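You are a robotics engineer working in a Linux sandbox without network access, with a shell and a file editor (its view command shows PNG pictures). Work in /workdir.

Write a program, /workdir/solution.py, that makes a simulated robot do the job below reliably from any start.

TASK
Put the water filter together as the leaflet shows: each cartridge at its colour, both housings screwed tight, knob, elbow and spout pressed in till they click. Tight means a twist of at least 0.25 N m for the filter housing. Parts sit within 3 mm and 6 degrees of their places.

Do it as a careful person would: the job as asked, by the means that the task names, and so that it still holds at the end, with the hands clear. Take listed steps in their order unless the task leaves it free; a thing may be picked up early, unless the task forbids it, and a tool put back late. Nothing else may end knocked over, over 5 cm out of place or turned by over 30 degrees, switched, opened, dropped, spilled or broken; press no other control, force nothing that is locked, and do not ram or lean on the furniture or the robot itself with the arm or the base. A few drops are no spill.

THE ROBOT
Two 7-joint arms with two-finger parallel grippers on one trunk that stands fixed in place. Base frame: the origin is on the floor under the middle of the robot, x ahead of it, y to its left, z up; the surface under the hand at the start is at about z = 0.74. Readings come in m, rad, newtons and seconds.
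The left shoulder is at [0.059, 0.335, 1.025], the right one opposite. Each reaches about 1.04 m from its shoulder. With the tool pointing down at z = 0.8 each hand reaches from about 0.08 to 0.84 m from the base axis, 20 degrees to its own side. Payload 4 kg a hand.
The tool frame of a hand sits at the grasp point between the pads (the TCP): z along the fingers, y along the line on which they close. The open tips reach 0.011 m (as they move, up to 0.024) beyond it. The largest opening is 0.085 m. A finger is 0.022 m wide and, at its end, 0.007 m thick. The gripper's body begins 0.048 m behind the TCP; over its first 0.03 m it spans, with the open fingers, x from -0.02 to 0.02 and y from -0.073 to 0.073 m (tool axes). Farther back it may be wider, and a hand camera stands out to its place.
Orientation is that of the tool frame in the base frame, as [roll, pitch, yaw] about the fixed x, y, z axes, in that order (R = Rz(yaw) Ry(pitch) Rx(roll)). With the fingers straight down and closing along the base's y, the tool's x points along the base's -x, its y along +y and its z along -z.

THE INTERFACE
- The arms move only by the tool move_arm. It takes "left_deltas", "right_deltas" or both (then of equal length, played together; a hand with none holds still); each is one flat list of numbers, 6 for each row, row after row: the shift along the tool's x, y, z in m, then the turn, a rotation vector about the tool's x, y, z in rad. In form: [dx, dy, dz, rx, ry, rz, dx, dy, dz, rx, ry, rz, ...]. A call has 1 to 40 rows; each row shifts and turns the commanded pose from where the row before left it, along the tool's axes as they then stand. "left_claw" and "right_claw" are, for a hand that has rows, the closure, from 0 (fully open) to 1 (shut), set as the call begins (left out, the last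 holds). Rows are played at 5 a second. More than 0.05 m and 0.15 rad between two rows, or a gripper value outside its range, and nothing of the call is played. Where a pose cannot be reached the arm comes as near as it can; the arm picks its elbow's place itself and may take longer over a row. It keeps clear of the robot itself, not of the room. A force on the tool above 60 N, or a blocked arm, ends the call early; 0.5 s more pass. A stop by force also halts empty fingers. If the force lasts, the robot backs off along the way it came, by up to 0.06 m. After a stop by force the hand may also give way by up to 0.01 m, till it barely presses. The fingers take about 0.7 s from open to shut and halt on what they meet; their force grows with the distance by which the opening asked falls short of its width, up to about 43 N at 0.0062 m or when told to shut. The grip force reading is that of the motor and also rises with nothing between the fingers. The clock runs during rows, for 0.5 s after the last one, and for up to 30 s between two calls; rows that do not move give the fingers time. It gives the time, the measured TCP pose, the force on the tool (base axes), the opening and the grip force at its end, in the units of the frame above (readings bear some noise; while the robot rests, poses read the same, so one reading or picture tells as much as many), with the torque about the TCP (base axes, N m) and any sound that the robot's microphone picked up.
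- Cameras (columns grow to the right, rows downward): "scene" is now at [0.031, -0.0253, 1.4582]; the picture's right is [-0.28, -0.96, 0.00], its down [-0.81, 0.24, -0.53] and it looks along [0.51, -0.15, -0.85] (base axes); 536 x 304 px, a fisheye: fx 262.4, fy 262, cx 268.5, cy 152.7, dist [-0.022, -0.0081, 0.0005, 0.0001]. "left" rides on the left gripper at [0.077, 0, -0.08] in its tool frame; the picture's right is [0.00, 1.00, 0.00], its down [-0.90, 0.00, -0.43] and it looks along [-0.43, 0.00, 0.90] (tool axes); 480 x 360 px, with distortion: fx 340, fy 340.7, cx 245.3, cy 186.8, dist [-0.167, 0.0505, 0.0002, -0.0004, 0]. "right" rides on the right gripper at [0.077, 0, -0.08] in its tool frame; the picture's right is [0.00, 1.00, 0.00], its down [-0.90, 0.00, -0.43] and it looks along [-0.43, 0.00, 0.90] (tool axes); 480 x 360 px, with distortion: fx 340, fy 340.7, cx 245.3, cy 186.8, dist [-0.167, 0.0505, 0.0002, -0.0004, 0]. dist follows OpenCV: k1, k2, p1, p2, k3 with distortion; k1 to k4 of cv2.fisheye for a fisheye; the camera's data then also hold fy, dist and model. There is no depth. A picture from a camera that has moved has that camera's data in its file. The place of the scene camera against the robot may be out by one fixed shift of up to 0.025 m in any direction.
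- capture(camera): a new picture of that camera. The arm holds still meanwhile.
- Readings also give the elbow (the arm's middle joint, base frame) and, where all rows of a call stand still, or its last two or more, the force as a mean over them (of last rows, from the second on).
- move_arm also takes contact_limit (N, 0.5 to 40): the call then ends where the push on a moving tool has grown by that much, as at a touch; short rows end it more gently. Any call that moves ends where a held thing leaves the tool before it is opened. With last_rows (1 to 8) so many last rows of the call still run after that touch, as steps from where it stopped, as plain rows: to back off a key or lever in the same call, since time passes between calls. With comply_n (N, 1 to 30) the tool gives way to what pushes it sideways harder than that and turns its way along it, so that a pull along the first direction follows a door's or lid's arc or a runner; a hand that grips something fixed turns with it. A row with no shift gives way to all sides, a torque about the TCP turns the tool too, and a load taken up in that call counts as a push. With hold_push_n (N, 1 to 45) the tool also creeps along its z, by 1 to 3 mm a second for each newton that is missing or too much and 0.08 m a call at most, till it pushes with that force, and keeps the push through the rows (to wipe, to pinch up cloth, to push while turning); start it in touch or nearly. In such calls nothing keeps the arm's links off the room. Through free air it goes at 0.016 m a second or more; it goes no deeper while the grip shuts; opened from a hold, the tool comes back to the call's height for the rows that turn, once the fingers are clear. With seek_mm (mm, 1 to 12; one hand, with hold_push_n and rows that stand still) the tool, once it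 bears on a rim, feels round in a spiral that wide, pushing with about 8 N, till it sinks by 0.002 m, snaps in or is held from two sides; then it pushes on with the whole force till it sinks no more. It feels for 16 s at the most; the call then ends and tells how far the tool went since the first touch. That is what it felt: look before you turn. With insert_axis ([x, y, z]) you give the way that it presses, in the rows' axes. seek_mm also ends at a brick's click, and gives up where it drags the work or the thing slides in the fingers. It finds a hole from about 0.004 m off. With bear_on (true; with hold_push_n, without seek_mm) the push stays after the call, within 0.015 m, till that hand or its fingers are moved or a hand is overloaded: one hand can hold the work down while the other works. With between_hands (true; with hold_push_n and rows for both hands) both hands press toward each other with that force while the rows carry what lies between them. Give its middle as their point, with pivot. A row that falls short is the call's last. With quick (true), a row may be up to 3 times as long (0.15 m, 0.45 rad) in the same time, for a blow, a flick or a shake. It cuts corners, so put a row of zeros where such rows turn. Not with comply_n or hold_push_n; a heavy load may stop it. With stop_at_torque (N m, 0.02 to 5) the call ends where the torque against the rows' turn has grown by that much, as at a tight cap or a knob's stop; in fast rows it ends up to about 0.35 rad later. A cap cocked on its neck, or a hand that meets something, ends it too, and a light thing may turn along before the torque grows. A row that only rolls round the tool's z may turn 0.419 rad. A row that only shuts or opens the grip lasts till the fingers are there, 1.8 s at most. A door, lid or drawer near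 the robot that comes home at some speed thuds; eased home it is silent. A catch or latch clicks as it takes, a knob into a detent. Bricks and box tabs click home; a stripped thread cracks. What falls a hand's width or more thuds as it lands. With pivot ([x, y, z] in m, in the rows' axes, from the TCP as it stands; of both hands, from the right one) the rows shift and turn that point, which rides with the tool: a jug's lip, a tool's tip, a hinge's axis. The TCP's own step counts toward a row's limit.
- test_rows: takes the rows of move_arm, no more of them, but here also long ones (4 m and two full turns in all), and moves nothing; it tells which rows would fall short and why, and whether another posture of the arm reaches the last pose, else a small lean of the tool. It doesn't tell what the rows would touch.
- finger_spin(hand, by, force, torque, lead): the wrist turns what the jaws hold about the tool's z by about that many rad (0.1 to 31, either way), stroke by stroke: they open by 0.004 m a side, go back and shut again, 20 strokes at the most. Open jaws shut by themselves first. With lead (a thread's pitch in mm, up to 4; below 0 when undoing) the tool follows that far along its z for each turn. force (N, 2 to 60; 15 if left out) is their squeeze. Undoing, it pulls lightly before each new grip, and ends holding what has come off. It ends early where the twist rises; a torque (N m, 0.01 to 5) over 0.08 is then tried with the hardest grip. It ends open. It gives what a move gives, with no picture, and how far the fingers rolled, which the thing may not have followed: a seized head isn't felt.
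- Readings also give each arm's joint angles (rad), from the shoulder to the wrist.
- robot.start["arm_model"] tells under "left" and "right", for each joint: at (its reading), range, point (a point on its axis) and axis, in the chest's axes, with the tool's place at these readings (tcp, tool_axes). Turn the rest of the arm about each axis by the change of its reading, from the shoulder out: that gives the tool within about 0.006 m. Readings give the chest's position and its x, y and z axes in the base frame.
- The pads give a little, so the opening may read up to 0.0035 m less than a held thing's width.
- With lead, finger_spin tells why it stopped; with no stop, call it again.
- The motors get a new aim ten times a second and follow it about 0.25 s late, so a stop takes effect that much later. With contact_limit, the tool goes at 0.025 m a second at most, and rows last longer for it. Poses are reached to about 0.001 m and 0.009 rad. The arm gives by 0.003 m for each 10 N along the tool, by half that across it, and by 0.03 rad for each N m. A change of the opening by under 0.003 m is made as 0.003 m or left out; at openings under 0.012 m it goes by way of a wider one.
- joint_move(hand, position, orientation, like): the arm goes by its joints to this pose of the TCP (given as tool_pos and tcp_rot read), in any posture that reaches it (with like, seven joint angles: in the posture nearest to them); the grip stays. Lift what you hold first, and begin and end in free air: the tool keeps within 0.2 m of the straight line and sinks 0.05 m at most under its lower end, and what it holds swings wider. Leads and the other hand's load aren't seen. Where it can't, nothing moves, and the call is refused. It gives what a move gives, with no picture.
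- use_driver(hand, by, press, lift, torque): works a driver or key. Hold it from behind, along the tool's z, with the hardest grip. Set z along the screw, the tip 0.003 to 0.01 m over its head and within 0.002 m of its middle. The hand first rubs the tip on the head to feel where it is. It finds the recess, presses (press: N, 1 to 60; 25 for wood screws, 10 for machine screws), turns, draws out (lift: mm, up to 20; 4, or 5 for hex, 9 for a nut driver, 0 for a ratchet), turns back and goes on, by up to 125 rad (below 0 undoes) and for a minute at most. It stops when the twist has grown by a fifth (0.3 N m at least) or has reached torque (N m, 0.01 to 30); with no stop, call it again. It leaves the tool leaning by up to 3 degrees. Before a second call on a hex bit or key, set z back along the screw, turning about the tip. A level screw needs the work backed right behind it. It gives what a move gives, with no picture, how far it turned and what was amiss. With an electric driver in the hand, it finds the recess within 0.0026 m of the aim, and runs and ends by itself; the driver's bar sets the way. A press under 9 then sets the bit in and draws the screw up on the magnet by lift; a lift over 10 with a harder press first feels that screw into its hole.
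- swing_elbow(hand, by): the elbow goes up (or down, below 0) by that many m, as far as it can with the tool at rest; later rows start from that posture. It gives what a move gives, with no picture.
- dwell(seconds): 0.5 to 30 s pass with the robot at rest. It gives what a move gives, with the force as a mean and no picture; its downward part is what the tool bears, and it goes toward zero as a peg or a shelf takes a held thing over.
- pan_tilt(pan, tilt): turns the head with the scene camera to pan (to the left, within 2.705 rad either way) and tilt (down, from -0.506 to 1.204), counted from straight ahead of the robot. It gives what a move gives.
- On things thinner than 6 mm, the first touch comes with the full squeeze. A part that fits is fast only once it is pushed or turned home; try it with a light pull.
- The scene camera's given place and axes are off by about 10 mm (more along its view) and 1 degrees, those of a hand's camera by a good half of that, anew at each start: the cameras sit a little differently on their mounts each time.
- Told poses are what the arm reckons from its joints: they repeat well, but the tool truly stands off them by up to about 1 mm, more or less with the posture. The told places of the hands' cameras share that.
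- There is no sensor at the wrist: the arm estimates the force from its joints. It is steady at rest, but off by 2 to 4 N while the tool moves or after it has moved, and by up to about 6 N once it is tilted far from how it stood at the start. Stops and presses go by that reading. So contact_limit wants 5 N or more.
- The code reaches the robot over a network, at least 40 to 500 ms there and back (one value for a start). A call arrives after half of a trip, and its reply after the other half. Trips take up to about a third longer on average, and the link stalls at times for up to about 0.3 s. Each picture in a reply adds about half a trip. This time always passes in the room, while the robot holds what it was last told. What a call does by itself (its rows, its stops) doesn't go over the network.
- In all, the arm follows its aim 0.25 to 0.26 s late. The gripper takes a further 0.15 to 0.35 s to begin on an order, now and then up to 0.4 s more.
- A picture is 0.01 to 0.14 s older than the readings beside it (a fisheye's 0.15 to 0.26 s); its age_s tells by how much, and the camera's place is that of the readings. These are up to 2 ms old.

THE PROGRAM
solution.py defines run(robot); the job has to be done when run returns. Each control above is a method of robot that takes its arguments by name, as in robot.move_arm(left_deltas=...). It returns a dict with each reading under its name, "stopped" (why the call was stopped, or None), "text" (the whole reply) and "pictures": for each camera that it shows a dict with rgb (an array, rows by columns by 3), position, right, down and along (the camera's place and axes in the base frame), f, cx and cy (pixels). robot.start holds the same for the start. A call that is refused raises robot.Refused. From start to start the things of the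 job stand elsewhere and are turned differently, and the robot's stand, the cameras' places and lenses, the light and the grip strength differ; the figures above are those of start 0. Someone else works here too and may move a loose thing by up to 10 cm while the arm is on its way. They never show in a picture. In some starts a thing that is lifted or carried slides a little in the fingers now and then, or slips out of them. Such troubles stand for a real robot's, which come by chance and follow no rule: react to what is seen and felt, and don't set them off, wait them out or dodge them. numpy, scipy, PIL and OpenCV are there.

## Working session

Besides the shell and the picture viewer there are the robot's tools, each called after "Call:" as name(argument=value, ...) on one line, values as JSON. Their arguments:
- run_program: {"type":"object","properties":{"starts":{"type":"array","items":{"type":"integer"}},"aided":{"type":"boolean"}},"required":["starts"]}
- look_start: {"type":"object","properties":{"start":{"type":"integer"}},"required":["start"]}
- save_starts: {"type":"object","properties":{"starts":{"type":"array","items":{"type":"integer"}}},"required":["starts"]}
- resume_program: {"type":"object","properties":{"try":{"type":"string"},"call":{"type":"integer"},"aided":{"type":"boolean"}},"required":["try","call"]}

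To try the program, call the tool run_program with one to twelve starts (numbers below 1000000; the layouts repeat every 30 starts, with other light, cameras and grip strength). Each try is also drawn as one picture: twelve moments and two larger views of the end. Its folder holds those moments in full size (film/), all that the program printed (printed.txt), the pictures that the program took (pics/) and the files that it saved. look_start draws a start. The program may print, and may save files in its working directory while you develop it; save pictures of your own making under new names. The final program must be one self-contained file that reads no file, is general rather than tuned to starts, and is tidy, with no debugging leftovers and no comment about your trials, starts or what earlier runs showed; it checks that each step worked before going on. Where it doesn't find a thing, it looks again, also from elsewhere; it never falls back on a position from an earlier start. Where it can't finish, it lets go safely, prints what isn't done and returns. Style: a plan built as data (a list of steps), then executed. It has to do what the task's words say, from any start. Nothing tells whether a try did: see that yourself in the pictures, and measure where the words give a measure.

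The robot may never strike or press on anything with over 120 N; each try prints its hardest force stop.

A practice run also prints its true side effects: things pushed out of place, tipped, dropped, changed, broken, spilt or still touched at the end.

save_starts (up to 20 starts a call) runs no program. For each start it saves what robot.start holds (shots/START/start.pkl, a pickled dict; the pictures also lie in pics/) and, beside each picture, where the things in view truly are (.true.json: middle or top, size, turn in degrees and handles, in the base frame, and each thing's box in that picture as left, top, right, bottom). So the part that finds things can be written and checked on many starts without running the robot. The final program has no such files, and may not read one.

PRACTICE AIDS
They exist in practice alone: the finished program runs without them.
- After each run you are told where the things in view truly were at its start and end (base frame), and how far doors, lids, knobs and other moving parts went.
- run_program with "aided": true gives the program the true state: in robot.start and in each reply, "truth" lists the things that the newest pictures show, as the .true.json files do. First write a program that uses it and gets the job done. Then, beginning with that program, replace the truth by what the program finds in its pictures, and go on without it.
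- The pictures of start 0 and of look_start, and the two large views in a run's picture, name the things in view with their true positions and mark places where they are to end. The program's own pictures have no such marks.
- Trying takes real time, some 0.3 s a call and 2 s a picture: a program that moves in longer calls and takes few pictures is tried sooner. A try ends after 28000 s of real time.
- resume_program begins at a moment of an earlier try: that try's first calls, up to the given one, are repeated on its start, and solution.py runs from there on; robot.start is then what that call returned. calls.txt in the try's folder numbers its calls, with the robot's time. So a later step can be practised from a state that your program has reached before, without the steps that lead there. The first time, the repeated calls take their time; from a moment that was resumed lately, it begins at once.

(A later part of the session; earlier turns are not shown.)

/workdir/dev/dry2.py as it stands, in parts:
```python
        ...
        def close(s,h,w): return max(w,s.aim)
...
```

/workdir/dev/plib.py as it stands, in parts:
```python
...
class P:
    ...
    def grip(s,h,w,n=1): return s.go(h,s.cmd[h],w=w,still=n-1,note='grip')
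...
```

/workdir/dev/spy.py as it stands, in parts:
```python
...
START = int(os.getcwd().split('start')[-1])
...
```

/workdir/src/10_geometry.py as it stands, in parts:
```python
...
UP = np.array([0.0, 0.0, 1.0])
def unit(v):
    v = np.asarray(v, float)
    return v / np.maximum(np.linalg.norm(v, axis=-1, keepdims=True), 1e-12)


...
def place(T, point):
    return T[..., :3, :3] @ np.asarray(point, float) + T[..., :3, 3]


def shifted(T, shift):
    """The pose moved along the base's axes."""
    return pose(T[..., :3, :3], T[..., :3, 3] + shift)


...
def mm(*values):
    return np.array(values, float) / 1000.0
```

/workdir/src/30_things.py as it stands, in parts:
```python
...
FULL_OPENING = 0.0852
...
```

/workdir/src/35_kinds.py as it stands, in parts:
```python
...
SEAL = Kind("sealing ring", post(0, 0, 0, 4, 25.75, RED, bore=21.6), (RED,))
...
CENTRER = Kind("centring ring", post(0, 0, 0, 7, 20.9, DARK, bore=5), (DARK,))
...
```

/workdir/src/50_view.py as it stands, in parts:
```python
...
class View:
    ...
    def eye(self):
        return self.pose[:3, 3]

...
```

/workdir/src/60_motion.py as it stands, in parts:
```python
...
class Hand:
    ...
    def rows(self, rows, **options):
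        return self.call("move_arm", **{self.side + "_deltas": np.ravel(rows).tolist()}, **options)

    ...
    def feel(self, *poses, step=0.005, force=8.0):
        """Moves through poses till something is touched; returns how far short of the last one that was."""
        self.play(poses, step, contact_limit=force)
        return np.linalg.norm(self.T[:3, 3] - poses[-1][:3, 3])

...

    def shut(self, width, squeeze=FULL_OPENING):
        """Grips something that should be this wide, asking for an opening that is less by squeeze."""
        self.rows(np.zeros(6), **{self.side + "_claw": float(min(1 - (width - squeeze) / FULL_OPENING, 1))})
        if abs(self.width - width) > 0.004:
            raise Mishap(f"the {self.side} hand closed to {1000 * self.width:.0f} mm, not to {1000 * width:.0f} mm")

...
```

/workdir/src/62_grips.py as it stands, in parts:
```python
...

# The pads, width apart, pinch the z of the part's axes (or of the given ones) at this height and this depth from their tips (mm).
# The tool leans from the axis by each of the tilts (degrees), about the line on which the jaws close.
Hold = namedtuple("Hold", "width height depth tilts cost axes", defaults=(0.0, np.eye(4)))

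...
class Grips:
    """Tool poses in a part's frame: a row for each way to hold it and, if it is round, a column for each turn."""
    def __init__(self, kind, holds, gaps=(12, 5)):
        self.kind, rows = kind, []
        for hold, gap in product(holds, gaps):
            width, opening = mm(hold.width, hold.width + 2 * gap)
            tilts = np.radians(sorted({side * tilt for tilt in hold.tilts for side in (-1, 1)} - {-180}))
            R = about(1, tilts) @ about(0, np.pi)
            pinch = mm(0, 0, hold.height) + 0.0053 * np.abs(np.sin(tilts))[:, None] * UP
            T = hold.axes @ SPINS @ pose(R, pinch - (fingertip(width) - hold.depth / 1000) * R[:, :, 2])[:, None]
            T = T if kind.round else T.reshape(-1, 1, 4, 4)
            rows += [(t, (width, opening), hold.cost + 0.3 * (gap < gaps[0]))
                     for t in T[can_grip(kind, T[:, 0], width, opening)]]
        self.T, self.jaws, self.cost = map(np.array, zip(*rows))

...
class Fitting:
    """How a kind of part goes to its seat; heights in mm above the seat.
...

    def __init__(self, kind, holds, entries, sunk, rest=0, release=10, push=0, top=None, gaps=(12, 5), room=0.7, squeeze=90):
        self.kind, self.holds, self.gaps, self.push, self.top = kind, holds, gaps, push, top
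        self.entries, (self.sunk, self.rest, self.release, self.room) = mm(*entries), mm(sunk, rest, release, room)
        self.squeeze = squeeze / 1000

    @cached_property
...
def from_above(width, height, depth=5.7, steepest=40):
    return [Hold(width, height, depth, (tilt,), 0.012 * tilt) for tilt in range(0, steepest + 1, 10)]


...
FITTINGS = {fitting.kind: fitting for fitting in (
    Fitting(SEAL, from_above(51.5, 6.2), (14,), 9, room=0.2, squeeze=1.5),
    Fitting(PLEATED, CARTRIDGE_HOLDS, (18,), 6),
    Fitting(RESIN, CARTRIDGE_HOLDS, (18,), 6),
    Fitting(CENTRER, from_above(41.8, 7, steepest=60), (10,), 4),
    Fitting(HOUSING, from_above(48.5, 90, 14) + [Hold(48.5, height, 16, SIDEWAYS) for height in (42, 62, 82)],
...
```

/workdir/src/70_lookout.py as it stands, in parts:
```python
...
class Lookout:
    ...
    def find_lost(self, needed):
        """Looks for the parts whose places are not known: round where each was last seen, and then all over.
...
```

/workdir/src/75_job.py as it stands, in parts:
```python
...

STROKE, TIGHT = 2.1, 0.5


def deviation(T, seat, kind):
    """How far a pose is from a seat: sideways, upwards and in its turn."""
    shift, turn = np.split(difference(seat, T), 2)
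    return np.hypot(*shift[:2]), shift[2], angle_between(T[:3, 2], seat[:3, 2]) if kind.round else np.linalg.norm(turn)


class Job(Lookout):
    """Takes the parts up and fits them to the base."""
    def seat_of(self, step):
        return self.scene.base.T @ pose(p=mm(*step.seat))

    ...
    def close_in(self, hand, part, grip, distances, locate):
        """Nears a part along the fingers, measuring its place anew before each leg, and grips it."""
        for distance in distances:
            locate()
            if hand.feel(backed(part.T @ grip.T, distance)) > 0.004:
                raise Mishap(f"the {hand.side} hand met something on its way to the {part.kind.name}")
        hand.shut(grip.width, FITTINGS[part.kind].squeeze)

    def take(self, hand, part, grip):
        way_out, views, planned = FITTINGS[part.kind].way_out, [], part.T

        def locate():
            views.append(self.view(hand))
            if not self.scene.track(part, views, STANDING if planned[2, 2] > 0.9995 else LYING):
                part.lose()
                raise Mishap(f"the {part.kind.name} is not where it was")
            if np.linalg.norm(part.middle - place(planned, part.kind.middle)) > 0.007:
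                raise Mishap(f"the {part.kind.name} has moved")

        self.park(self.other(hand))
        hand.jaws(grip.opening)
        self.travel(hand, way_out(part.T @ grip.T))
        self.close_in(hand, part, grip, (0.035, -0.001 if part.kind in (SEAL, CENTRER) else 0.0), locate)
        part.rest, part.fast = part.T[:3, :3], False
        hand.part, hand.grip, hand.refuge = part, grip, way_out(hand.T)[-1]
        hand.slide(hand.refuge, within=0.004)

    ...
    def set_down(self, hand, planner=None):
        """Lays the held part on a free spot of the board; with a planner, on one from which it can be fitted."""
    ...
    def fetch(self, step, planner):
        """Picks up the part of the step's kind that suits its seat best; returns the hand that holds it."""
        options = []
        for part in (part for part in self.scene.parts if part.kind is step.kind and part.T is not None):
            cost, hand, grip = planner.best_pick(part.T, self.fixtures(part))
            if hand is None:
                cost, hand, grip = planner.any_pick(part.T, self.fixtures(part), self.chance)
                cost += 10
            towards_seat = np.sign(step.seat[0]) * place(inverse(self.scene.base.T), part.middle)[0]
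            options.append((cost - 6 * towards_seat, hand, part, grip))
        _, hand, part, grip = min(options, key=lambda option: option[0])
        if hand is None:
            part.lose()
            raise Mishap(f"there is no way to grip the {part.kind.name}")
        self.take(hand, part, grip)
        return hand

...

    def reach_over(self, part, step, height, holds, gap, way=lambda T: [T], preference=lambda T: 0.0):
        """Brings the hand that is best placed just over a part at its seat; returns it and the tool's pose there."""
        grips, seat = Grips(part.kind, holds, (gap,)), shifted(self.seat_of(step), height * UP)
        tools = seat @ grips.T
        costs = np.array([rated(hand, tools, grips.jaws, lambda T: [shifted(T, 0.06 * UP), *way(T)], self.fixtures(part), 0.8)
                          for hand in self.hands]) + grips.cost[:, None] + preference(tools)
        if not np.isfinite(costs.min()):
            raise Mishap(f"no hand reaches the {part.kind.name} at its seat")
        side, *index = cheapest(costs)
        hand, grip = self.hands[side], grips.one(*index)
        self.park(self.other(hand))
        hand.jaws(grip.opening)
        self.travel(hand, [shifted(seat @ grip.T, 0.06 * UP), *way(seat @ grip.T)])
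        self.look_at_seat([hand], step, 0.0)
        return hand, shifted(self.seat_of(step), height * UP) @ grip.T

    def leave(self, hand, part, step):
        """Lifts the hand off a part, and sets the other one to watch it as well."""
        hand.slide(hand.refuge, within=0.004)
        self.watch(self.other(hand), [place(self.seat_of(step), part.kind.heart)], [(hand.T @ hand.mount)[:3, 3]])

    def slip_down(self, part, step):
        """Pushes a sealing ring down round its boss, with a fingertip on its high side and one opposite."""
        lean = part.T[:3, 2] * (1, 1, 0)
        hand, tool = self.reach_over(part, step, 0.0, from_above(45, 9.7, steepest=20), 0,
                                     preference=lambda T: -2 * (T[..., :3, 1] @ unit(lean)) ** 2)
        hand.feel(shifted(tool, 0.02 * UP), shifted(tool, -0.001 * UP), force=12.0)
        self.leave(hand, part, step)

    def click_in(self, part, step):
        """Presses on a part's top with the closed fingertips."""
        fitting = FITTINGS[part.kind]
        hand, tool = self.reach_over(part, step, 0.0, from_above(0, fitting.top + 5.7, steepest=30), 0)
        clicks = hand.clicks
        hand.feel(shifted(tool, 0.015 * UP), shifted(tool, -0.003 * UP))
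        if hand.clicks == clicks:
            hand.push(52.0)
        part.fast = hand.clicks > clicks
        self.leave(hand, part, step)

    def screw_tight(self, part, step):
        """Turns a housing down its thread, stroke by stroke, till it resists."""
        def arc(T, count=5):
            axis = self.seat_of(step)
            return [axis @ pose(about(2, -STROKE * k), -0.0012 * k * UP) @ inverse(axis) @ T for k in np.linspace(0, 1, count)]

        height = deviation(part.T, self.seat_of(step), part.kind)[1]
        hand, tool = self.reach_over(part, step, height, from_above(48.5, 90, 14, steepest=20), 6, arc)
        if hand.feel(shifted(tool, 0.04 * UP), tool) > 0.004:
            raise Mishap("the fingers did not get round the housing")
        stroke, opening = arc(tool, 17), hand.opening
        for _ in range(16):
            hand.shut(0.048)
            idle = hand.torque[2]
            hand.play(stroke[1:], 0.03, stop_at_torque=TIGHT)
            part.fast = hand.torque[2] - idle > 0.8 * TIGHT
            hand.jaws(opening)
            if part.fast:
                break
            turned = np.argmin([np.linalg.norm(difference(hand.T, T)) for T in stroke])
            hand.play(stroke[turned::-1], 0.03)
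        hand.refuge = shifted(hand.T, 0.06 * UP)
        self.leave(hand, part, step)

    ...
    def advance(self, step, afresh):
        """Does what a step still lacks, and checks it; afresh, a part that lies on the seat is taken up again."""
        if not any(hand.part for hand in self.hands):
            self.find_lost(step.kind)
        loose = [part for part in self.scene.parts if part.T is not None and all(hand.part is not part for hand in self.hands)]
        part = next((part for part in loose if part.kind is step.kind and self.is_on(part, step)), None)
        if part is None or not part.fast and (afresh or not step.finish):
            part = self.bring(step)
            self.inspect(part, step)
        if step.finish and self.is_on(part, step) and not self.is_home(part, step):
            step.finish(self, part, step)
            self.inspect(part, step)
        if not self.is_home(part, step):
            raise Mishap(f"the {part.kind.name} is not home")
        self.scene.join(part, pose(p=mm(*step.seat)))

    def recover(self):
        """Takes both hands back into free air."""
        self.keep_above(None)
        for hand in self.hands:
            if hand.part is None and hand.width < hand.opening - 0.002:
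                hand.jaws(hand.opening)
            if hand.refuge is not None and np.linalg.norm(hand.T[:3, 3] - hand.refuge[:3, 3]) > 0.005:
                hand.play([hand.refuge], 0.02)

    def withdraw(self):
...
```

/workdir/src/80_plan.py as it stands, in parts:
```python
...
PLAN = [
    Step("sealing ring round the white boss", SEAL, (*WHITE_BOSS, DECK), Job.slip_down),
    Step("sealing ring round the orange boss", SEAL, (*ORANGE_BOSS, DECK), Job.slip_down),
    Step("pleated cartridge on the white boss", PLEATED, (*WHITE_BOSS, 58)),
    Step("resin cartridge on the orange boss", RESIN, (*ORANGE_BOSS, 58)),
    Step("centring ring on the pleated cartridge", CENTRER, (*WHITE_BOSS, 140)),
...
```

```bash
cd /workdir && python3 - <<'E'
import re
def sub(f, a, b, n=1):
    s = open(f).read(); assert s.count(a) >= 1, (f, a); open(f, 'w').write(s.replace(a, b) if n == 0 else s.replace(a, b, n))
g = 'src/62_grips.py'
sub(g, '''# The pads, width apart, pinch the z of the part's axes (or of the given ones) at this height and this depth from their tips (mm).
# The tool leans from the axis by each of the tilts (degrees), about the line on which the jaws close.
Hold = namedtuple("Hold", "width height depth tilts cost axes", defaults=(0.0, np.eye(4)))''',
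'''# The pads, width apart and this deep from their tips, pinch the part at this height on its z or so far aside (mm).
# The tool leans from that z by each of the tilts (degrees), about the line on which the jaws close.
Hold = namedtuple("Hold", "width height depth tilts cost aside axes", defaults=(0.0, 0.0, np.eye(4)))''')
sub(g, 'pinch = mm(0, 0, hold.height)', 'pinch = mm(0, hold.aside, hold.height)')
sub(g, ', room=0.7, squeeze=90):', ', room=0.7):')
sub(g, "        self.squeeze = squeeze / 1000\n", "")
sub(g, "Fitting(SEAL, from_above(51.5, 6.2), (14,), 9, room=0.2, squeeze=1.5),",
 "Fitting(SEAL, [Hold(6.5, 6.7, 5.7, (tilt,), 0.2 * tilt, side * 22.3) for tilt, side in product((0, 4, 8, 15), (-1, 1))],\n            (14,), 19, rest=17.5, release=6.3, gaps=(7.5,), room=-3),")
m = 'src/60_motion.py'
sub(m, '''    def shut(self, width, squeeze=FULL_OPENING):
        """Grips something that should be this wide, asking for an opening that is less by squeeze."""
        self.rows(np.zeros(6), **{self.side + "_claw": float(min(1 - (width - squeeze) / FULL_OPENING, 1))})''',
'''    def shut(self, width):
        """Grips something that should be this wide."""
        self.rows(np.zeros(6), **{self.side + "_claw": 1.0})''')
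j = 'src/75_job.py'
sub(j, "hand.shut(grip.width, FITTINGS[part.kind].squeeze)", "hand.shut(grip.width)")
sub(j, "(0.035, -0.001 if part.kind in (SEAL, CENTRER) else 0.0)", "(0.035, -0.0015 if part.kind in (SEAL, CENTRER) else 0.0)")
sub(j, '''    def reach_over(self, part, step, height, holds, gap, way=lambda T: [T], preference=lambda T: 0.0):
        """Brings the hand that is best placed just over a part at its seat; returns it and the tool's pose there."""
        grips, seat = Grips(part.kind, holds, (gap,)), shifted(self.seat_of(step), height * UP)''',
'''    def reach_over(self, part, step, offset, holds, gap, way=lambda T: [T]):
        """Brings the hand that is best placed just over a spot by a part's seat; returns it and the tool's pose there."""
        grips, seat = Grips(part.kind, holds, (gap,)), shifted(self.seat_of(step), offset)''')
sub(j, " + grips.cost[:, None] + preference(tools)", " + grips.cost[:, None]")
sub(j, "return hand, shifted(self.seat_of(step), height * UP) @ grip.T", "return hand, shifted(self.seat_of(step), offset) @ grip.T")
s = open(j).read()
a = s.index('    def slip_down'); b = s.index('    def click_in')
s = s[:a] + '''    def slip_down(self, part, step):
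        """Wipes the high side of a sealing ring over the edge of its boss, with the closed fingertips."""
        out = unit((self.seat_of(step)[:3, 3] - place(part.T, 0.024 * UP)) * (1, 1, 0))
        hand, tool = self.reach_over(part, step, 0.023 * out + 0.018 * UP, from_above(0, 5.7, steepest=20), 0)
        hand.feel(*(shifted(tool, r * out + z * UP) for r, z in WIPE), force=12.0)
        self.leave(hand, part, step)

''' + s[b:]
s = s.replace("STROKE, TIGHT = 2.1, 0.5\n", "STROKE, TIGHT = 2.1, 0.5\nWIPE = mm((-2, 10), (-2, 0.5), (1, -3.5), (1, -5.5))\n")
s = s.replace("self.reach_over(part, step, 0.0, from_above(0, fitting.top + 5.7, steepest=30), 0)", "self.reach_over(part, step, 0 * UP, from_above(0, fitting.top + 5.7, steepest=30), 0)")
s = s.replace("self.reach_over(part, step, height, from_above(48.5", "self.reach_over(part, step, height * UP, from_above(48.5")
s = s.replace('''        options = []
        for part in (part for part in self.scene.parts if part.kind is step.kind and part.T is not None):
''', '''        options, parts = [], [part for part in self.scene.parts if part.kind is step.kind and part.T is not None]
        in_the_way = [part for part in parts if deviation(part.T, self.seat_of(step), part.kind)[0] < 0.04]
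        for part in in_the_way or parts:
''')
s = s.replace('''        if not any(hand.part for hand in self.hands):
            self.find_lost(step.kind)
        loose''', '''        for hand in self.hands:
            if hand.part and afresh:
                self.set_down(hand)
        if not any(hand.part for hand in self.hands):
            self.find_lost(step.kind)
        loose''')
open(j, 'w').write(s)
E
cat dev/x1.py; cat dev/lg.sh
cat > dev/x2.py <<'E'


GROUP = {35: 'seal', 36: 'seal', 38: 'seal', 39: 'seal', 44: 'seal', 45: 'stack', 60: 'stack', 65: 'small', 66: 'small', 73: 'small'}.get(START, 'seal')
PLAN[:] = {'seal': PLAN[:2], 'stack': PLAN[2:8], 'small': PLAN[8:]}[GROUP]
ATTEMPTS = 4
if GROUP == 'seal':
    plain_line_up = Job.line_up
    def line_up(self, hand, step, height):
        a = self.chance.uniform(0, 6.28)
        return shifted(plain_line_up(self, hand, step, height), 0.0012 * np.array([np.cos(a), np.sin(a), 0]))
    Job.line_up = line_up
E
./build.sh dev dev/x2.py && export OMP_NUM_THREADS=1 OPENBLAS_NUM_THREADS=1 && timeout 300 python3 dev/dry2.py 5 2>&1 | tail -8
```

```text
FITTINGS[SEAL].squeeze = (0.0015, 0.0035, 0.09)[START // 30 % 3]
ATTEMPTS = 4
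#!/bin/sh
# lg.sh run:start from to [pattern]
d=$(ls -d /workdir/runs/*${1%%:*}_start${1##*:})
awk -v a=${2:-0} -v b=${3:-99999} '$1>=a && $1<=b' $d/log.txt | grep -v " pic " | grep -E "${4:-.}" | grep -v "${NOT:-follow filter base}" | sed -e 's/ cpu [0-9.]*$//' -e 's/contact_limit=/c/' -e 's/move_ //' -e 's/ | M [^|]*|/ |/' -e 's/  */ /g' -e 's/[a-z_]*\/\([a-z_]*\/[a-z_]*\/[a-z_]*\)/\1/' | cut -c1-${W:-170}
2097 solution.py
end 181.2 calls 95 pics 35 cpu 6
5 t 181 calls 60
```

Call:
run_program(starts=[35,36,38,39,44,45,60,65,66,73], aided=true)

```text
start 35: the program ran to its end; ended at 308 s after 121 calls; force stops 0; side effects: none; picture: runs/016_start35/film.png
truly, at the start (base frame, m): sealing ring middle [0.749, -0.315, 0.761], turned 90.0 degrees; pleated cartridge middle [0.619, -0.257, 0.798], turned 99.0 degrees; centring ring middle [0.535, -0.292, 0.756], turned -166.0 degrees; sealing ring middle [0.749, -0.23, 0.761], turned 90.0 degrees; resin cartridge middle [0.641, -0.318, 0.798], turned 162.0 degrees; centring ring middle [0.742, -0.027, 0.756], turned -60.0 degrees; filter housing middle [0.574, 0.115, 0.808], turned 90.0 degrees; filter housing middle [0.486, 0.229, 0.772], turned 45.0 degrees; swan neck spout middle [0.674, 0.15, 0.817], turned 90.0 degrees; inlet elbow middle [0.717, 0.12, 0.76], turned -120.0 degrees; valve knob middle [0.775, 0.205, 0.762], turned -31.0 degrees; water filter leaflet middle [0.396, -0.067, 0.873], turned 89.0 degrees; filter base middle [0.639, -0.06, 0.784], turned 90.0 degrees; filter parts board middle [0.659, -0.06, 0.754], turned 90.0 degrees; teal t-shirt middle [0.543, -0.528, 0.776], its own corners (two of the hem, then the upper outer ends) [[0.539, -0.449, 0.745],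 [0.547, -0.521, 0.745], [0.445, -0.577, 0.745], [0.62, -0.473, 0.745]], the middle of its top edge [0.52, -0.612, 0.749], 21% lying open; ironing tray middle [0.534, -0.525, 0.755], turned 180.0 degrees
truly, at the end (base frame, m): sealing ring middle [0.627, -0.105, 0.786], turned 148.0 degrees; pleated cartridge middle [0.619, -0.257, 0.798], turned 99.0 degrees; centring ring middle [0.535, -0.292, 0.756], turned -166.0 degrees; sealing ring middle [0.627, -0.015, 0.786], turned 135.0 degrees; resin cartridge middle [0.641, -0.318, 0.798], turned 162.0 degrees; centring ring middle [0.742, -0.027, 0.756], turned -60.0 degrees; filter housing middle [0.574, 0.115, 0.808], turned 90.0 degrees; filter housing middle [0.486, 0.229, 0.772], turned 45.0 degrees; swan neck spout middle [0.675, 0.152, 0.816], turned 91.0 degrees; inlet elbow middle [0.717, 0.12, 0.76], turned -120.0 degrees; teal t-shirt middle [0.543, -0.528, 0.776], its own corners (two of the hem, then the upper outer ends) [[0.539, -0.449, 0.745], [0.547, -0.521, 0.745], [0.445, -0.577, 0.745], [0.62, -0.473, 0.745]], the middle of its top edge [0.52, -0.612, 0.749], 21% lying open; ironing tray middle [0.534, -0.525, 0.755], turned 180.0 degrees
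sealing ring round the white boss: the sealing ring is not home
sealing ring round the white boss: the sealing ring is not home
sealing ring round the white boss: there is no way to grip the sealing ring
end 308.3 calls 121 pics 44 cpu 73

start 36: the program ran to its end; ended at 330 s after 126 calls; force stops 0; side effects: none; picture: runs/016_start36/film.png
truly, at the start (base frame, m): sealing ring middle [0.749, -0.165, 0.761], turned 90.0 degrees; pleated cartridge middle [0.664, -0.08, 0.798], turned 90.0 degrees; centring ring middle [0.499, -0.217, 0.744], turned 23.0 degrees; sealing ring middle [0.749, -0.08, 0.761], turned 90.0 degrees; resin cartridge middle [0.689, -0.133, 0.798], turned 80.0 degrees; centring ring middle [0.844, -0.195, 0.744], turned -134.0 degrees; filter housing middle [0.574, 0.265, 0.808], turned 90.0 degrees; filter housing middle [0.539, 0.346, 0.777], turned 172.0 degrees; swan neck spout middle [0.674, 0.3, 0.817], turned 90.0 degrees; inlet elbow middle [0.721, 0.258, 0.76], turned -1.0 degrees; valve knob middle [0.823, 0.365, 0.75], turned 1.0 degrees; water filter leaflet middle [0.389, 0.073, 0.873], turned 90.0 degrees; filter base middle [0.639, 0.09, 0.784], turned 90.0 degrees; filter parts board middle [0.659, 0.09, 0.754], turned 90.0 degrees; teal t-shirt middle [0.543, -0.378, 0.776], its own corners (two of the hem, then the upper outer ends) [[0.539, -0.299, 0.745], [0.547, -0.371, 0.745], [0.445, -0.427, 0.745], [0.62, -0.323, 0.745]], the middle of its top edge [0.52, -0.462, 0.749], 21% lying open
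truly, at the end (base frame, m): sealing ring middle [0.627, 0.045, 0.786], turned 110.0 degrees; pleated cartridge middle [0.664, -0.08, 0.798], turned 90.0 degrees; centring ring middle [0.499, -0.217, 0.744], turned 23.0 degrees; sealing ring middle [0.627, 0.135, 0.786], turned 96.0 degrees; resin cartridge middle [0.689, -0.133, 0.798], turned 80.0 degrees; centring ring middle [0.844, -0.195, 0.744], turned -134.0 degrees; filter housing middle [0.574, 0.265, 0.808], turned 90.0 degrees; filter housing middle [0.539, 0.346, 0.777], turned 172.0 degrees; swan neck spout middle [0.675, 0.302, 0.816], turned 91.0 degrees; inlet elbow middle [0.721, 0.258, 0.76], turned -1.0 degrees; teal t-shirt middle [0.543, -0.378, 0.776], its own corners (two of the hem, then the upper outer ends) [[0.539, -0.299, 0.745], [0.547, -0.371, 0.745], [0.445, -0.427, 0.745], [0.62, -0.323, 0.745]], the middle of its top edge [0.52, -0.462, 0.749], 21% lying open; ironing tray middle [0.534, -0.375, 0.755], turned 180.0 degrees
sealing ring round the orange boss: the sealing ring is not home
sealing ring round the orange boss: the sealing ring is not home
sealing ring round the orange boss: there is no way to grip the sealing ring
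end 329.7 calls 126 pics 46 cpu 79

start 38: the program ran to its end; ended at 281 s after 109 calls; force stops 0; side effects: none; picture: runs/016_start38/film.png
truly, at the start (base frame, m): sealing ring middle [0.601, 0.215, 0.761], turned -90.0 degrees; pleated cartridge middle [0.731, 0.137, 0.798], turned -70.0 degrees; centring ring middle [0.8, 0.237, 0.756], turned -53.0 degrees; sealing ring middle [0.601, 0.13, 0.761], turned -90.0 degrees; resin cartridge middle [0.686, 0.215, 0.798], turned -90.0 degrees; centring ring middle [0.486, -0.109, 0.744], turned 101.0 degrees; filter housing middle [0.75, -0.216, 0.777], turned -114.0 degrees; filter housing middle [0.867, -0.327, 0.772], turned -88.0 degrees; swan neck spout middle [0.676, -0.25, 0.817], turned -90.0 degrees; inlet elbow middle [0.636, -0.226, 0.76], turned -71.0 degrees; valve knob middle [0.575, -0.265, 0.762], turned -1.0 degrees; filter base middle [0.711, -0.04, 0.784], turned -90.0 degrees; filter parts board middle [0.691, -0.04, 0.754], turned -90.0 degrees
truly, at the end (base frame, m): sealing ring middle [0.722, 0.005, 0.786], turned -175.0 degrees; pleated cartridge middle [0.731, 0.137, 0.798], turned -70.0 degrees; centring ring middle [0.8, 0.237, 0.756], turned -53.0 degrees; sealing ring middle [0.724, -0.085, 0.786], turned -107.0 degrees; resin cartridge middle [0.686, 0.215, 0.798], turned -90.0 degrees; centring ring middle [0.486, -0.109, 0.744], turned 101.0 degrees; filter housing middle [0.75, -0.216, 0.777], turned -114.0 degrees; filter housing middle [0.867, -0.327, 0.772], turned -88.0 degrees; swan neck spout middle [0.676, -0.252, 0.816], turned -89.0 degrees; inlet elbow middle [0.636, -0.226, 0.76], turned -71.0 degrees; valve knob middle [0.575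, -0.265, 0.762], turned -1.0 degrees
sealing ring round the orange boss: the sealing ring is not home
end 281.1 calls 109 pics 38 cpu 61

start 39: the program ran to its end; ended at 209 s after 83 calls; force stops 0; side effects: none; picture: runs/016_start39/film.png
truly, at the start (base frame, m): sealing ring middle [0.749, -0.265, 0.761], turned 90.0 degrees; pleated cartridge middle [0.673, -0.208, 0.798], turned 121.0 degrees; centring ring middle [0.498, -0.307, 0.744], turned -129.0 degrees; sealing ring middle [0.749, -0.18, 0.761], turned 90.0 degrees; resin cartridge middle [0.637, -0.271, 0.798], turned 69.0 degrees; centring ring middle [0.77, -0.078, 0.756], turned 143.0 degrees; filter housing middle [0.565, 0.165, 0.777], turned -97.0 degrees; filter housing middle [0.583, 0.284, 0.777], turned 83.0 degrees; swan neck spout middle [0.674, 0.2, 0.817], turned 90.0 degrees; inlet elbow middle [0.725, 0.21, 0.76], turned 155.0 degrees; valve knob middle [0.776, 0.277, 0.762], turned -62.0 degrees; water filter leaflet middle [0.38, -0.018, 0.873], turned 90.0 degrees; teal t-shirt middle [0.543, -0.478, 0.776], its own corners (two of the hem, then the upper outer ends) [[0.539, -0.399, 0.745], [0.547, -0.471, 0.745], [0.445, -0.527, 0.745], [0.62, -0.423, 0.745]], the middle of its top edge [0.52, -0.562, 0.749], 21% lying open; ironing tray middle [0.534, -0.475, 0.755], turned 180.0 degrees; filter base middle [0.639, -0.01, 0.784], turned 90.0 degrees; filter parts board middle [0.659, -0.01, 0.754], turned 90.0 degrees
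truly, at the end (base frame, m): sealing ring middle [0.628, -0.055, 0.786], turned 133.0 degrees; pleated cartridge middle [0.673, -0.208, 0.798], turned 121.0 degrees; centring ring middle [0.498, -0.307, 0.744], turned -129.0 degrees; sealing ring middle [0.627, 0.035, 0.786], turned 132.0 degrees; resin cartridge middle [0.637, -0.271, 0.798], turned 69.0 degrees; centring ring middle [0.77, -0.078, 0.756], turned 143.0 degrees; filter housing middle [0.565, 0.165, 0.777], turned -97.0 degrees; filter housing middle [0.583, 0.284, 0.778], turned 83.0 degrees; swan neck spout middle [0.675, 0.202, 0.816], turned 91.0 degrees; inlet elbow middle [0.725, 0.21, 0.76], turned 155.0 degrees; teal t-shirt middle [0.543, -0.478, 0.776], its own corners (two of the hem, then the upper outer ends) [[0.539, -0.399, 0.745], [0.547, -0.471, 0.745], [0.445, -0.527, 0.745], [0.62, -0.423, 0.745]], the middle of its top edge [0.52, -0.562, 0.749], 21% lying open; ironing tray middle [0.534, -0.475, 0.755], turned 180.0 degrees
end 209.0 calls 83 pics 32 cpu 53

start 44: the program ran to its end; ended at 450 s after 168 calls; force stops 0; side effects: none; picture: runs/016_start44/film.png
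truly, at the start (base frame, m): sealing ring middle [0.749, -0.265, 0.761], turned 90.0 degrees; pleated cartridge middle [0.65, -0.208, 0.798], turned -65.0 degrees; centring ring middle [0.562, -0.301, 0.756], turned -174.0 degrees; sealing ring middle [0.749, -0.18, 0.761], turned 90.0 degrees; resin cartridge middle [0.639, -0.301, 0.798], turned -35.0 degrees; centring ring middle [0.801, 0.05, 0.755], turned 44.0 degrees; filter housing middle [0.568, 0.175, 0.777], turned 149.0 degrees; filter housing middle [0.545, 0.28, 0.776], turned 161.0 degrees; swan neck spout middle [0.674, 0.2, 0.817], turned 90.0 degrees; inlet elbow middle [0.754, 0.172, 0.776], turned 90.0 degrees; valve knob middle [0.718, 0.242, 0.762], turned 12.0 degrees; water filter leaflet middle [0.395, -0.014, 0.873], turned 90.0 degrees; teal t-shirt middle [0.543, -0.478, 0.776], its own corners (two of the hem, then the upper outer ends) [[0.539, -0.399, 0.745], [0.547, -0.471, 0.745], [0.445, -0.527, 0.745], [0.62, -0.423, 0.745]], the middle of its top edge [0.52, -0.562, 0.749], 21% lying open; ironing tray middle [0.534, -0.475, 0.755], turned 180.0 degrees; filter base middle [0.639, -0.01, 0.784], turned 90.0 degrees; filter parts board middle [0.659, -0.01, 0.754], turned 90.0 degrees
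truly, at the end (base frame, m): sealing ring middle [0.627, -0.055, 0.786], turned 130.0 degrees; pleated cartridge middle [0.65, -0.208, 0.798], turned -65.0 degrees; centring ring middle [0.562, -0.301, 0.756], turned -174.0 degrees; sealing ring middle [0.627, 0.036, 0.786], turned 126.0 degrees; resin cartridge middle [0.639, -0.301, 0.798], turned -35.0 degrees; centring ring middle [0.802, 0.05, 0.755], turned 45.0 degrees; filter housing middle [0.568, 0.175, 0.777], turned 149.0 degrees; filter housing middle [0.545, 0.281, 0.777], turned 161.0 degrees; swan neck spout middle [0.675, 0.202, 0.816], turned 91.0 degrees; teal t-shirt middle [0.543, -0.478, 0.776], its own corners (two of the hem, then the upper outer ends) [[0.539, -0.399, 0.745], [0.547, -0.471, 0.745], [0.445, -0.527, 0.745], [0.62, -0.423, 0.745]], the middle of its top edge [0.52, -0.562, 0.749], 21% lying open; ironing tray middle [0.534, -0.475, 0.755], turned 180.0 degrees
sealing ring round the white boss: the sealing ring is not home
sealing ring round the white boss: the sealing ring is not home
sealing ring round the white boss: there is no way to grip the sealing ring
end 449.5 calls 168 pics 63 cpu 80

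start 45: the program crashed; ended at 168 s after 61 calls; force stops 0; side effects: none; picture: runs/016_start45/film.png
truly, at the start (base frame, m): sealing ring middle [0.749, -0.265, 0.761], turned 90.0 degrees; pleated cartridge middle [0.672, -0.213, 0.798], turned -88.0 degrees; centring ring middle [0.614, -0.195, 0.756], turned 6.0 degrees; sealing ring middle [0.749, -0.18, 0.761], turned 90.0 degrees; resin cartridge middle [0.689, -0.28, 0.798], turned -100.0 degrees; centring ring middle [0.872, -0.149, 0.744], turned 132.0 degrees; filter housing middle [0.574, 0.165, 0.808], turned 90.0 degrees; filter housing middle [0.586, 0.28, 0.776], turned -179.0 degrees; swan neck spout middle [0.674, 0.2, 0.817], turned 90.0 degrees; inlet elbow middle [0.831, 0.212, 0.748], turned -89.0 degrees; valve knob middle [0.734, 0.277, 0.762], turned 121.0 degrees; water filter leaflet middle [0.39, -0.025, 0.873], turned 89.0 degrees; teal t-shirt middle [0.543, -0.478, 0.776], its own corners (two of the hem, then the upper outer ends) [[0.539, -0.399, 0.745], [0.547, -0.471, 0.745], [0.445, -0.527, 0.745], [0.62, -0.423, 0.745]], the middle of its top edge [0.52, -0.562, 0.749], 21% lying open; ironing tray middle [0.534, -0.475, 0.755], turned 180.0 degrees; filter base middle [0.639, -0.01, 0.784], turned 90.0 degrees; filter parts board middle [0.659, -0.01, 0.754], turned 90.0 degrees
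truly, at the end (base frame, m): sealing ring middle [0.749, -0.265, 0.761], turned 90.0 degrees; pleated cartridge middle [0.627, -0.055, 0.844], turned -66.0 degrees; centring ring middle [0.614, -0.195, 0.756], turned 6.0 degrees; sealing ring middle [0.749, -0.18, 0.761], turned 90.0 degrees; resin cartridge middle [0.689, -0.28, 0.798], turned -100.0 degrees; centring ring middle [0.872, -0.149, 0.744], turned 132.0 degrees; filter housing middle [0.574, 0.165, 0.808], turned 90.0 degrees; filter housing middle [0.586, 0.28, 0.776], turned -179.0 degrees; valve knob middle [0.734, 0.277, 0.762], turned 121.0 degrees; filter base middle [0.639, -0.01, 0.784], turned 90.0 degrees; filter parts board middle [0.659, -0.01, 0.754], turned 90.0 degrees; water filter leaflet middle [0.39, -0.025, 0.873], turned 89.0 degrees; toothbrush parts board middle [0.444, -0.16, 0.589], turned 90.0 degrees
Traceback (most recent call last):
  File "solution.py", line 2084, in run
    try: plain_run(Spy(robot))
         ~~~~~~~~~^^^^^^^^^^^^
  File "solution.py", line 2002, in run
    while to_do and persist(job, to_do[0].title, lambda attempt: job.advance(to_do[0], attempt % 3 == 2), ATTEMPTS):
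                    ~~~~~~~^^^^^^^^^^^^^^^^^^^^^^^^^^^^^^^^^^^^^^^^^^^^^^^^^^^^^^^^^^^^^^^^^^^^^^^^^^^^^^^^^^^^^^^^
  File "solution.py", line 1992, in persist
    action(attempt)
    ~~~~~~^^^^^^^^^
  File "solution.py", line 2002, in <lambda>
    while to_do and persist(job, to_do[0].title, lambda attempt: job.advance(to_do[0], attempt % 3 == 2), ATTEMPTS):
                                                                 ~~~~~~~~~~~^^^^^^^^^^^^^^^^^^^^^^^^^^^^
  File "solution.py", line 1939, in advance
    self.inspect(part, step)
    ~~~~~~~~~~~~^^^^^^^^^^^^
  File "solution.py", line 1847, in inspect
    views = self.look_at_seat(self.hands, step, part.kind.heart[2])
  File "solution.py", line 1664, in look_at_seat
    views = self.scene.track_base(views, point)
  File "solution.py", line 923, in track_base
    self.anchor(view, point)
    ~~~~~~~~~~~^^^^^^^^^^^^^
  File "solution.py", line 931, in anchor
    piece.shape, piece.middle = Solids(compress(base.kind.shape.items, gaps < radius)), point
                                ~~~~~~^^^^^^^^^^^^^^^^^^^^^^^^^^^^^^^^^^^^^^^^^^^^^^^^
  File "solution.py", line 145, in __init__
    self.T, self.size, self.box, self.colour, self.edges = (np.array(c) for c in zip(*self.items))
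    ^^^^^^^^^^^^^^^^^^^^^^^^^^^^^^^^^^^^^^^^^^^^^^^^^^^^
ValueError: not enough values to unpack (expected 5, got 0)

start 60: the program crashed; ended at 158 s after 59 calls; force stops 0; side effects: none; picture: runs/016_start60/film.png
truly, at the start (base frame, m): sealing ring middle [0.551, 0.265, 0.761], turned -90.0 degrees; pleated cartridge middle [0.636, 0.18, 0.798], turned -90.0 degrees; centring ring middle [0.715, 0.182, 0.756], turned -145.0 degrees; sealing ring middle [0.551, 0.18, 0.761], turned -90.0 degrees; resin cartridge middle [0.7, 0.266, 0.798], turned 177.0 degrees; centring ring middle [0.47, 0.261, 0.744], turned 160.0 degrees; filter housing middle [0.765, -0.171, 0.777], turned 170.0 degrees; filter housing middle [0.736, -0.255, 0.777], turned -123.0 degrees; swan neck spout middle [0.626, -0.2, 0.817], turned -90.0 degrees; inlet elbow middle [0.571, -0.169, 0.76], turned 39.0 degrees; valve knob middle [0.489, -0.262, 0.756], turned -42.0 degrees; filter base middle [0.661, 0.01, 0.784], turned -90.0 degrees; filter parts board middle [0.641, 0.01, 0.754], turned -90.0 degrees
truly, at the end (base frame, m): sealing ring middle [0.551, 0.265, 0.761], turned -90.0 degrees; pleated cartridge middle [0.674, 0.055, 0.844], turned -115.0 degrees; centring ring middle [0.715, 0.182, 0.756], turned -145.0 degrees; sealing ring middle [0.551, 0.18, 0.761], turned -90.0 degrees; resin cartridge middle [0.7, 0.266, 0.798], turned 177.0 degrees; centring ring middle [0.47, 0.261, 0.744], turned 160.0 degrees; filter housing middle [0.765, -0.171, 0.777], turned 170.0 degrees; filter housing middle [0.736, -0.255, 0.777], turned -123.0 degrees; swan neck spout middle [0.626, -0.201, 0.816], turned -90.0 degrees; inlet elbow middle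 [0.571, -0.169, 0.76], turned 39.0 degrees; valve knob middle [0.489, -0.262, 0.756], turned -42.0 degrees; filter base middle [0.661, 0.01, 0.784], turned -90.0 degrees; filter parts board middle [0.641, 0.01, 0.754], turned -90.0 degrees; water filter leaflet middle [0.914, 0.05, 0.873], turned -91.0 degrees
Traceback (most recent call last):
  File "solution.py", line 2084, in run
    try: plain_run(Spy(robot))
         ~~~~~~~~~^^^^^^^^^^^^
  File "solution.py", line 2002, in run
    while to_do and persist(job, to_do[0].title, lambda attempt: job.advance(to_do[0], attempt % 3 == 2), ATTEMPTS):
                    ~~~~~~~^^^^^^^^^^^^^^^^^^^^^^^^^^^^^^^^^^^^^^^^^^^^^^^^^^^^^^^^^^^^^^^^^^^^^^^^^^^^^^^^^^^^^^^^
  File "solution.py", line 1992, in persist
    action(attempt)
    ~~~~~~^^^^^^^^^
  File "solution.py", line 2002, in <lambda>
    while to_do and persist(job, to_do[0].title, lambda attempt: job.advance(to_do[0], attempt % 3 == 2), ATTEMPTS):
                                                                 ~~~~~~~~~~~^^^^^^^^^^^^^^^^^^^^^^^^^^^^
  File "solution.py", line 1939, in advance
    self.inspect(part, step)
    ~~~~~~~~~~~~^^^^^^^^^^^^
  File "solution.py", line 1847, in inspect
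    views = self.look_at_seat(self.hands, step, part.kind.heart[2])
  File "solution.py", line 1664, in look_at_seat
    views = self.scene.track_base(views, point)
  File "solution.py", line 923, in track_base
    self.anchor(view, point)
    ~~~~~~~~~~~^^^^^^^^^^^^^
  File "solution.py", line 931, in anchor
    piece.shape, piece.middle = Solids(compress(base.kind.shape.items, gaps < radius)), point
                                ~~~~~~^^^^^^^^^^^^^^^^^^^^^^^^^^^^^^^^^^^^^^^^^^^^^^^^
  File "solution.py", line 145, in __init__
    self.T, self.size, self.box, self.colour, self.edges = (np.array(c) for c in zip(*self.items))
    ^^^^^^^^^^^^^^^^^^^^^^^^^^^^^^^^^^^^^^^^^^^^^^^^^^^^
ValueError: not enough values to unpack (expected 5, got 0)

start 65: the program ran to its end; ended at 400 s after 177 calls; force stops 0; side effects: none; picture: runs/016_start65/film.png
truly, at the start (base frame, m): sealing ring middle [0.749, -0.315, 0.761], turned 90.0 degrees; pleated cartridge middle [0.619, -0.257, 0.798], turned 99.0 degrees; centring ring middle [0.535, -0.292, 0.756], turned -166.0 degrees; sealing ring middle [0.749, -0.23, 0.761], turned 90.0 degrees; resin cartridge middle [0.641, -0.318, 0.798], turned 162.0 degrees; centring ring middle [0.742, -0.027, 0.756], turned -60.0 degrees; filter housing middle [0.574, 0.115, 0.808], turned 90.0 degrees; filter housing middle [0.486, 0.229, 0.772], turned 45.0 degrees; swan neck spout middle [0.674, 0.15, 0.817], turned 90.0 degrees; inlet elbow middle [0.717, 0.12, 0.76], turned -120.0 degrees; valve knob middle [0.775, 0.205, 0.762], turned -31.0 degrees; teal t-shirt middle [0.543, -0.528, 0.776], its own corners (two of the hem, then the upper outer ends) [[0.539, -0.449, 0.745], [0.547, -0.521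, 0.745], [0.445, -0.577, 0.745], [0.62, -0.473, 0.745]], the middle of its top edge [0.52, -0.612, 0.749], 21% lying open; ironing tray middle [0.534, -0.525, 0.755], turned 180.0 degrees; water filter leaflet middle [0.396, -0.067, 0.873], turned 89.0 degrees; filter base middle [0.639, -0.06, 0.784], turned 90.0 degrees; filter parts board middle [0.659, -0.06, 0.754], turned 90.0 degrees
truly, at the end (base frame, m): sealing ring middle [0.749, -0.315, 0.761], turned 90.0 degrees; pleated cartridge middle [0.619, -0.257, 0.798], turned 99.0 degrees; centring ring middle [0.535, -0.292, 0.756], turned -166.0 degrees; sealing ring middle [0.749, -0.23, 0.761], turned 90.0 degrees; resin cartridge middle [0.641, -0.318, 0.798], turned 162.0 degrees; centring ring middle [0.742, -0.027, 0.756], turned -60.0 degrees; filter housing middle [0.574, 0.115, 0.808], turned 90.0 degrees; filter housing middle [0.485, 0.229, 0.771], turned 44.0 degrees; swan neck spout middle [0.677, 0.153, 0.816], turned 99.0 degrees; inlet elbow middle [0.627, -0.173, 0.808], turned 89.0 degrees; valve knob middle [0.667, 0.045, 0.8], turned -44.0 degrees; teal t-shirt middle [0.543, -0.528, 0.776], its own corners (two of the hem, then the upper outer ends) [[0.539, -0.449, 0.745], [0.547, -0.521, 0.745], [0.445, -0.577, 0.745], [0.62, -0.473, 0.745]], the middle of its top edge [0.52, -0.612, 0.749], 21% lying open; ironing tray middle [0.534, -0.525, 0.755], turned 180.0 degrees
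elbow clicked into the blue port: the left hand met something on its way to the inlet elbow
spout clicked into the chrome port: the right hand closed to 18 mm, not to 8 mm
spout clicked into the chrome port: the right hand closed to 18 mm, not to 8 mm
spout clicked into the chrome port: the left hand closed to 17 mm, not to 8 mm
spout clicked into the chrome port: the left hand closed to 18 mm, not to 8 mm
not done: spout clicked into the chrome port
end 400.2 calls 177 pics 48 cpu 67

start 66: the program crashed; ended at 477 s after 230 calls; force stops 0; side effects: none; picture: runs/016_start66/film.png
truly, at the start (base frame, m): sealing ring middle [0.749, -0.165, 0.761], turned 90.0 degrees; pleated cartridge middle [0.664, -0.08, 0.798], turned 90.0 degrees; centring ring middle [0.499, -0.217, 0.744], turned 23.0 degrees; sealing ring middle [0.749, -0.08, 0.761], turned 90.0 degrees; resin cartridge middle [0.689, -0.133, 0.798], turned 80.0 degrees; centring ring middle [0.844, -0.195, 0.744], turned -134.0 degrees; filter housing middle [0.574, 0.265, 0.808], turned 90.0 degrees; filter housing middle [0.539, 0.346, 0.777], turned 172.0 degrees; swan neck spout middle [0.674, 0.3, 0.817], turned 90.0 degrees; water filter leaflet middle [0.389, 0.073, 0.873], turned 90.0 degrees; teal t-shirt middle [0.543, -0.378, 0.776], its own corners (two of the hem, then the upper outer ends) [[0.539, -0.299, 0.745], [0.547, -0.371, 0.745], [0.445, -0.427, 0.745], [0.62, -0.323, 0.745]], the middle of its top edge [0.52, -0.462, 0.749], 21% lying open; ironing tray middle [0.534, -0.375, 0.755], turned 180.0 degrees; filter base middle [0.639, 0.09, 0.784], turned 90.0 degrees; filter parts board middle [0.659, 0.09, 0.754], turned 90.0 degrees; toothbrush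 parts board middle [0.444, -0.06, 0.589], turned 90.0 degrees
truly, at the end (base frame, m): pleated cartridge middle [0.664, -0.08, 0.798], turned 90.0 degrees; centring ring middle [0.499, -0.217, 0.744], turned 23.0 degrees; resin cartridge middle [0.689, -0.133, 0.798], turned 80.0 degrees; filter housing middle [0.574, 0.265, 0.808], turned 90.0 degrees; filter housing middle [0.539, 0.346, 0.777], turned 172.0 degrees; swan neck spout middle [0.672, 0.267, 0.762], turned -164.0 degrees; inlet elbow middle [0.628, -0.023, 0.808], turned 89.0 degrees; valve knob middle [0.667, 0.195, 0.8], turned 12.0 degrees; filter base middle [0.64, 0.09, 0.784], turned 90.0 degrees; filter parts board middle [0.659, 0.09, 0.754], turned 90.0 degrees; water filter leaflet middle [0.389, 0.073, 0.873], turned 90.0 degrees; toothbrush parts board middle [0.444, -0.06, 0.589], turned 90.0 degrees; teal t-shirt middle [0.543, -0.378, 0.776], its own corners (two of the hem, then the upper outer ends) [[0.539, -0.299, 0.745], [0.547, -0.371, 0.745], [0.445, -0.427, 0.745], [0.62, -0.323, 0.745]], the middle of its top edge [0.52, -0.462, 0.749], 21% lying open
elbow clicked into the blue port: no free way for the right hand
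elbow clicked into the blue port: no free way for the right hand
elbow clicked into the blue port: no free way for the right hand
spout clicked into the chrome port: the swan neck spout did not go in
Traceback (most recent call last):
  File "solution.py", line 2084, in run
    try: plain_run(Spy(robot))
         ~~~~~~~~~^^^^^^^^^^^^
  File "solution.py", line 2002, in run
    while to_do and persist(job, to_do[0].title, lambda attempt: job.advance(to_do[0], attempt % 3 == 2), ATTEMPTS):
                    ~~~~~~~^^^^^^^^^^^^^^^^^^^^^^^^^^^^^^^^^^^^^^^^^^^^^^^^^^^^^^^^^^^^^^^^^^^^^^^^^^^^^^^^^^^^^^^^
  File "solution.py", line 1992, in persist
    action(attempt)
    ~~~~~~^^^^^^^^^
  File "solution.py", line 2002, in <lambda>
    while to_do and persist(job, to_do[0].title, lambda attempt: job.advance(to_do[0], attempt % 3 == 2), ATTEMPTS):
                                                                 ~~~~~~~~~~~^^^^^^^^^^^^^^^^^^^^^^^^^^^^
  File "solution.py", line 1939, in advance
    self.inspect(part, step)
    ~~~~~~~~~~~~^^^^^^^^^^^^
  File "solution.py", line 1847, in inspect
    views = self.look_at_seat(self.hands, step, part.kind.heart[2])
  File "solution.py", line 1664, in look_at_seat
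    views = self.scene.track_base(views, point)
  File "solution.py", line 923, in track_base
    self.anchor(view, point)
    ~~~~~~~~~~~^^^^^^^^^^^^^
  File "solution.py", line 931, in anchor
    piece.shape, piece.middle = Solids(compress(base.kind.shape.items, gaps < radius)), point
                                ~~~~~~^^^^^^^^^^^^^^^^^^^^^^^^^^^^^^^^^^^^^^^^^^^^^^^^
  File "solution.py", line 145, in __init__
    self.T, self.size, self.box, self.colour, self.edges = (np.array(c) for c in zip(*self.items))
    ^^^^^^^^^^^^^^^^^^^^^^^^^^^^^^^^^^^^^^^^^^^^^^^^^^^^
ValueError: not enough values to unpack (expected 5, got 0)

start 73: the program ran to its end; ended at 416 s after 216 calls; force stops 0; side effects: none; picture: runs/016_start73/film.png
truly, at the start (base frame, m): sealing ring middle [0.749, -0.315, 0.761], turned 90.0 degrees; pleated cartridge middle [0.674, -0.249, 0.798], turned -151.0 degrees; centring ring middle [0.823, -0.392, 0.744], turned 103.0 degrees; sealing ring middle [0.749, -0.23, 0.761], turned 90.0 degrees; resin cartridge middle [0.616, -0.303, 0.798], turned -72.0 degrees; centring ring middle [0.557, -0.298, 0.756], turned -77.0 degrees; filter housing middle [0.574, 0.115, 0.808], turned 90.0 degrees; filter housing middle [0.532, 0.191, 0.776], turned 55.0 degrees; swan neck spout middle [0.674, 0.15, 0.817], turned 90.0 degrees; valve knob middle [0.723, 0.214, 0.762], turned 58.0 degrees; water filter leaflet middle [0.394, -0.06, 0.873], turned 90.0 degrees; filter base middle [0.639, -0.06, 0.784], turned 90.0 degrees
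truly, at the end (base frame, m): sealing ring middle [0.749, -0.315, 0.761], turned 90.0 degrees; pleated cartridge middle [0.674, -0.249, 0.798], turned -151.0 degrees; centring ring middle [0.823, -0.392, 0.744], turned 103.0 degrees; sealing ring middle [0.749, -0.23, 0.761], turned 90.0 degrees; resin cartridge middle [0.616, -0.303, 0.798], turned -72.0 degrees; centring ring middle [0.557, -0.298, 0.756], turned -77.0 degrees; filter housing middle [0.575, 0.114, 0.808], turned 90.0 degrees; filter housing middle [0.531, 0.189, 0.776], turned 56.0 degrees; swan neck spout middle [0.674, 0.152, 0.816], turned 98.0 degrees; inlet elbow middle [0.627, -0.173, 0.808], turned 87.0 degrees; valve knob middle [0.668, 0.045, 0.8], turned 24.0 degrees; teal t-shirt middle [0.543, -0.528, 0.776], its own corners (two of the hem, then the upper outer ends) [[0.539, -0.449, 0.745], [0.547, -0.521, 0.745], [0.445, -0.577, 0.745], [0.62, -0.473, 0.745]], the middle of its top edge [0.52, -0.612, 0.749], 21% lying open; ironing tray middle [0.534, -0.525, 0.755], turned 180.0 degrees
knob clicked onto the valve: the left hand closed to 0 mm, not to 25 mm
knob clicked onto the valve: the valve knob is not where it was
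spout clicked into the chrome port: the left hand closed to 18 mm, not to 8 mm
spout clicked into the chrome port: the left hand closed to 18 mm, not to 8 mm
spout clicked into the chrome port: the left hand closed to 18 mm, not to 8 mm
spout clicked into the chrome port: the left hand closed to 18 mm, not to 8 mm
not done: spout clicked into the chrome port
end 416.0 calls 216 pics 55 cpu 71
```

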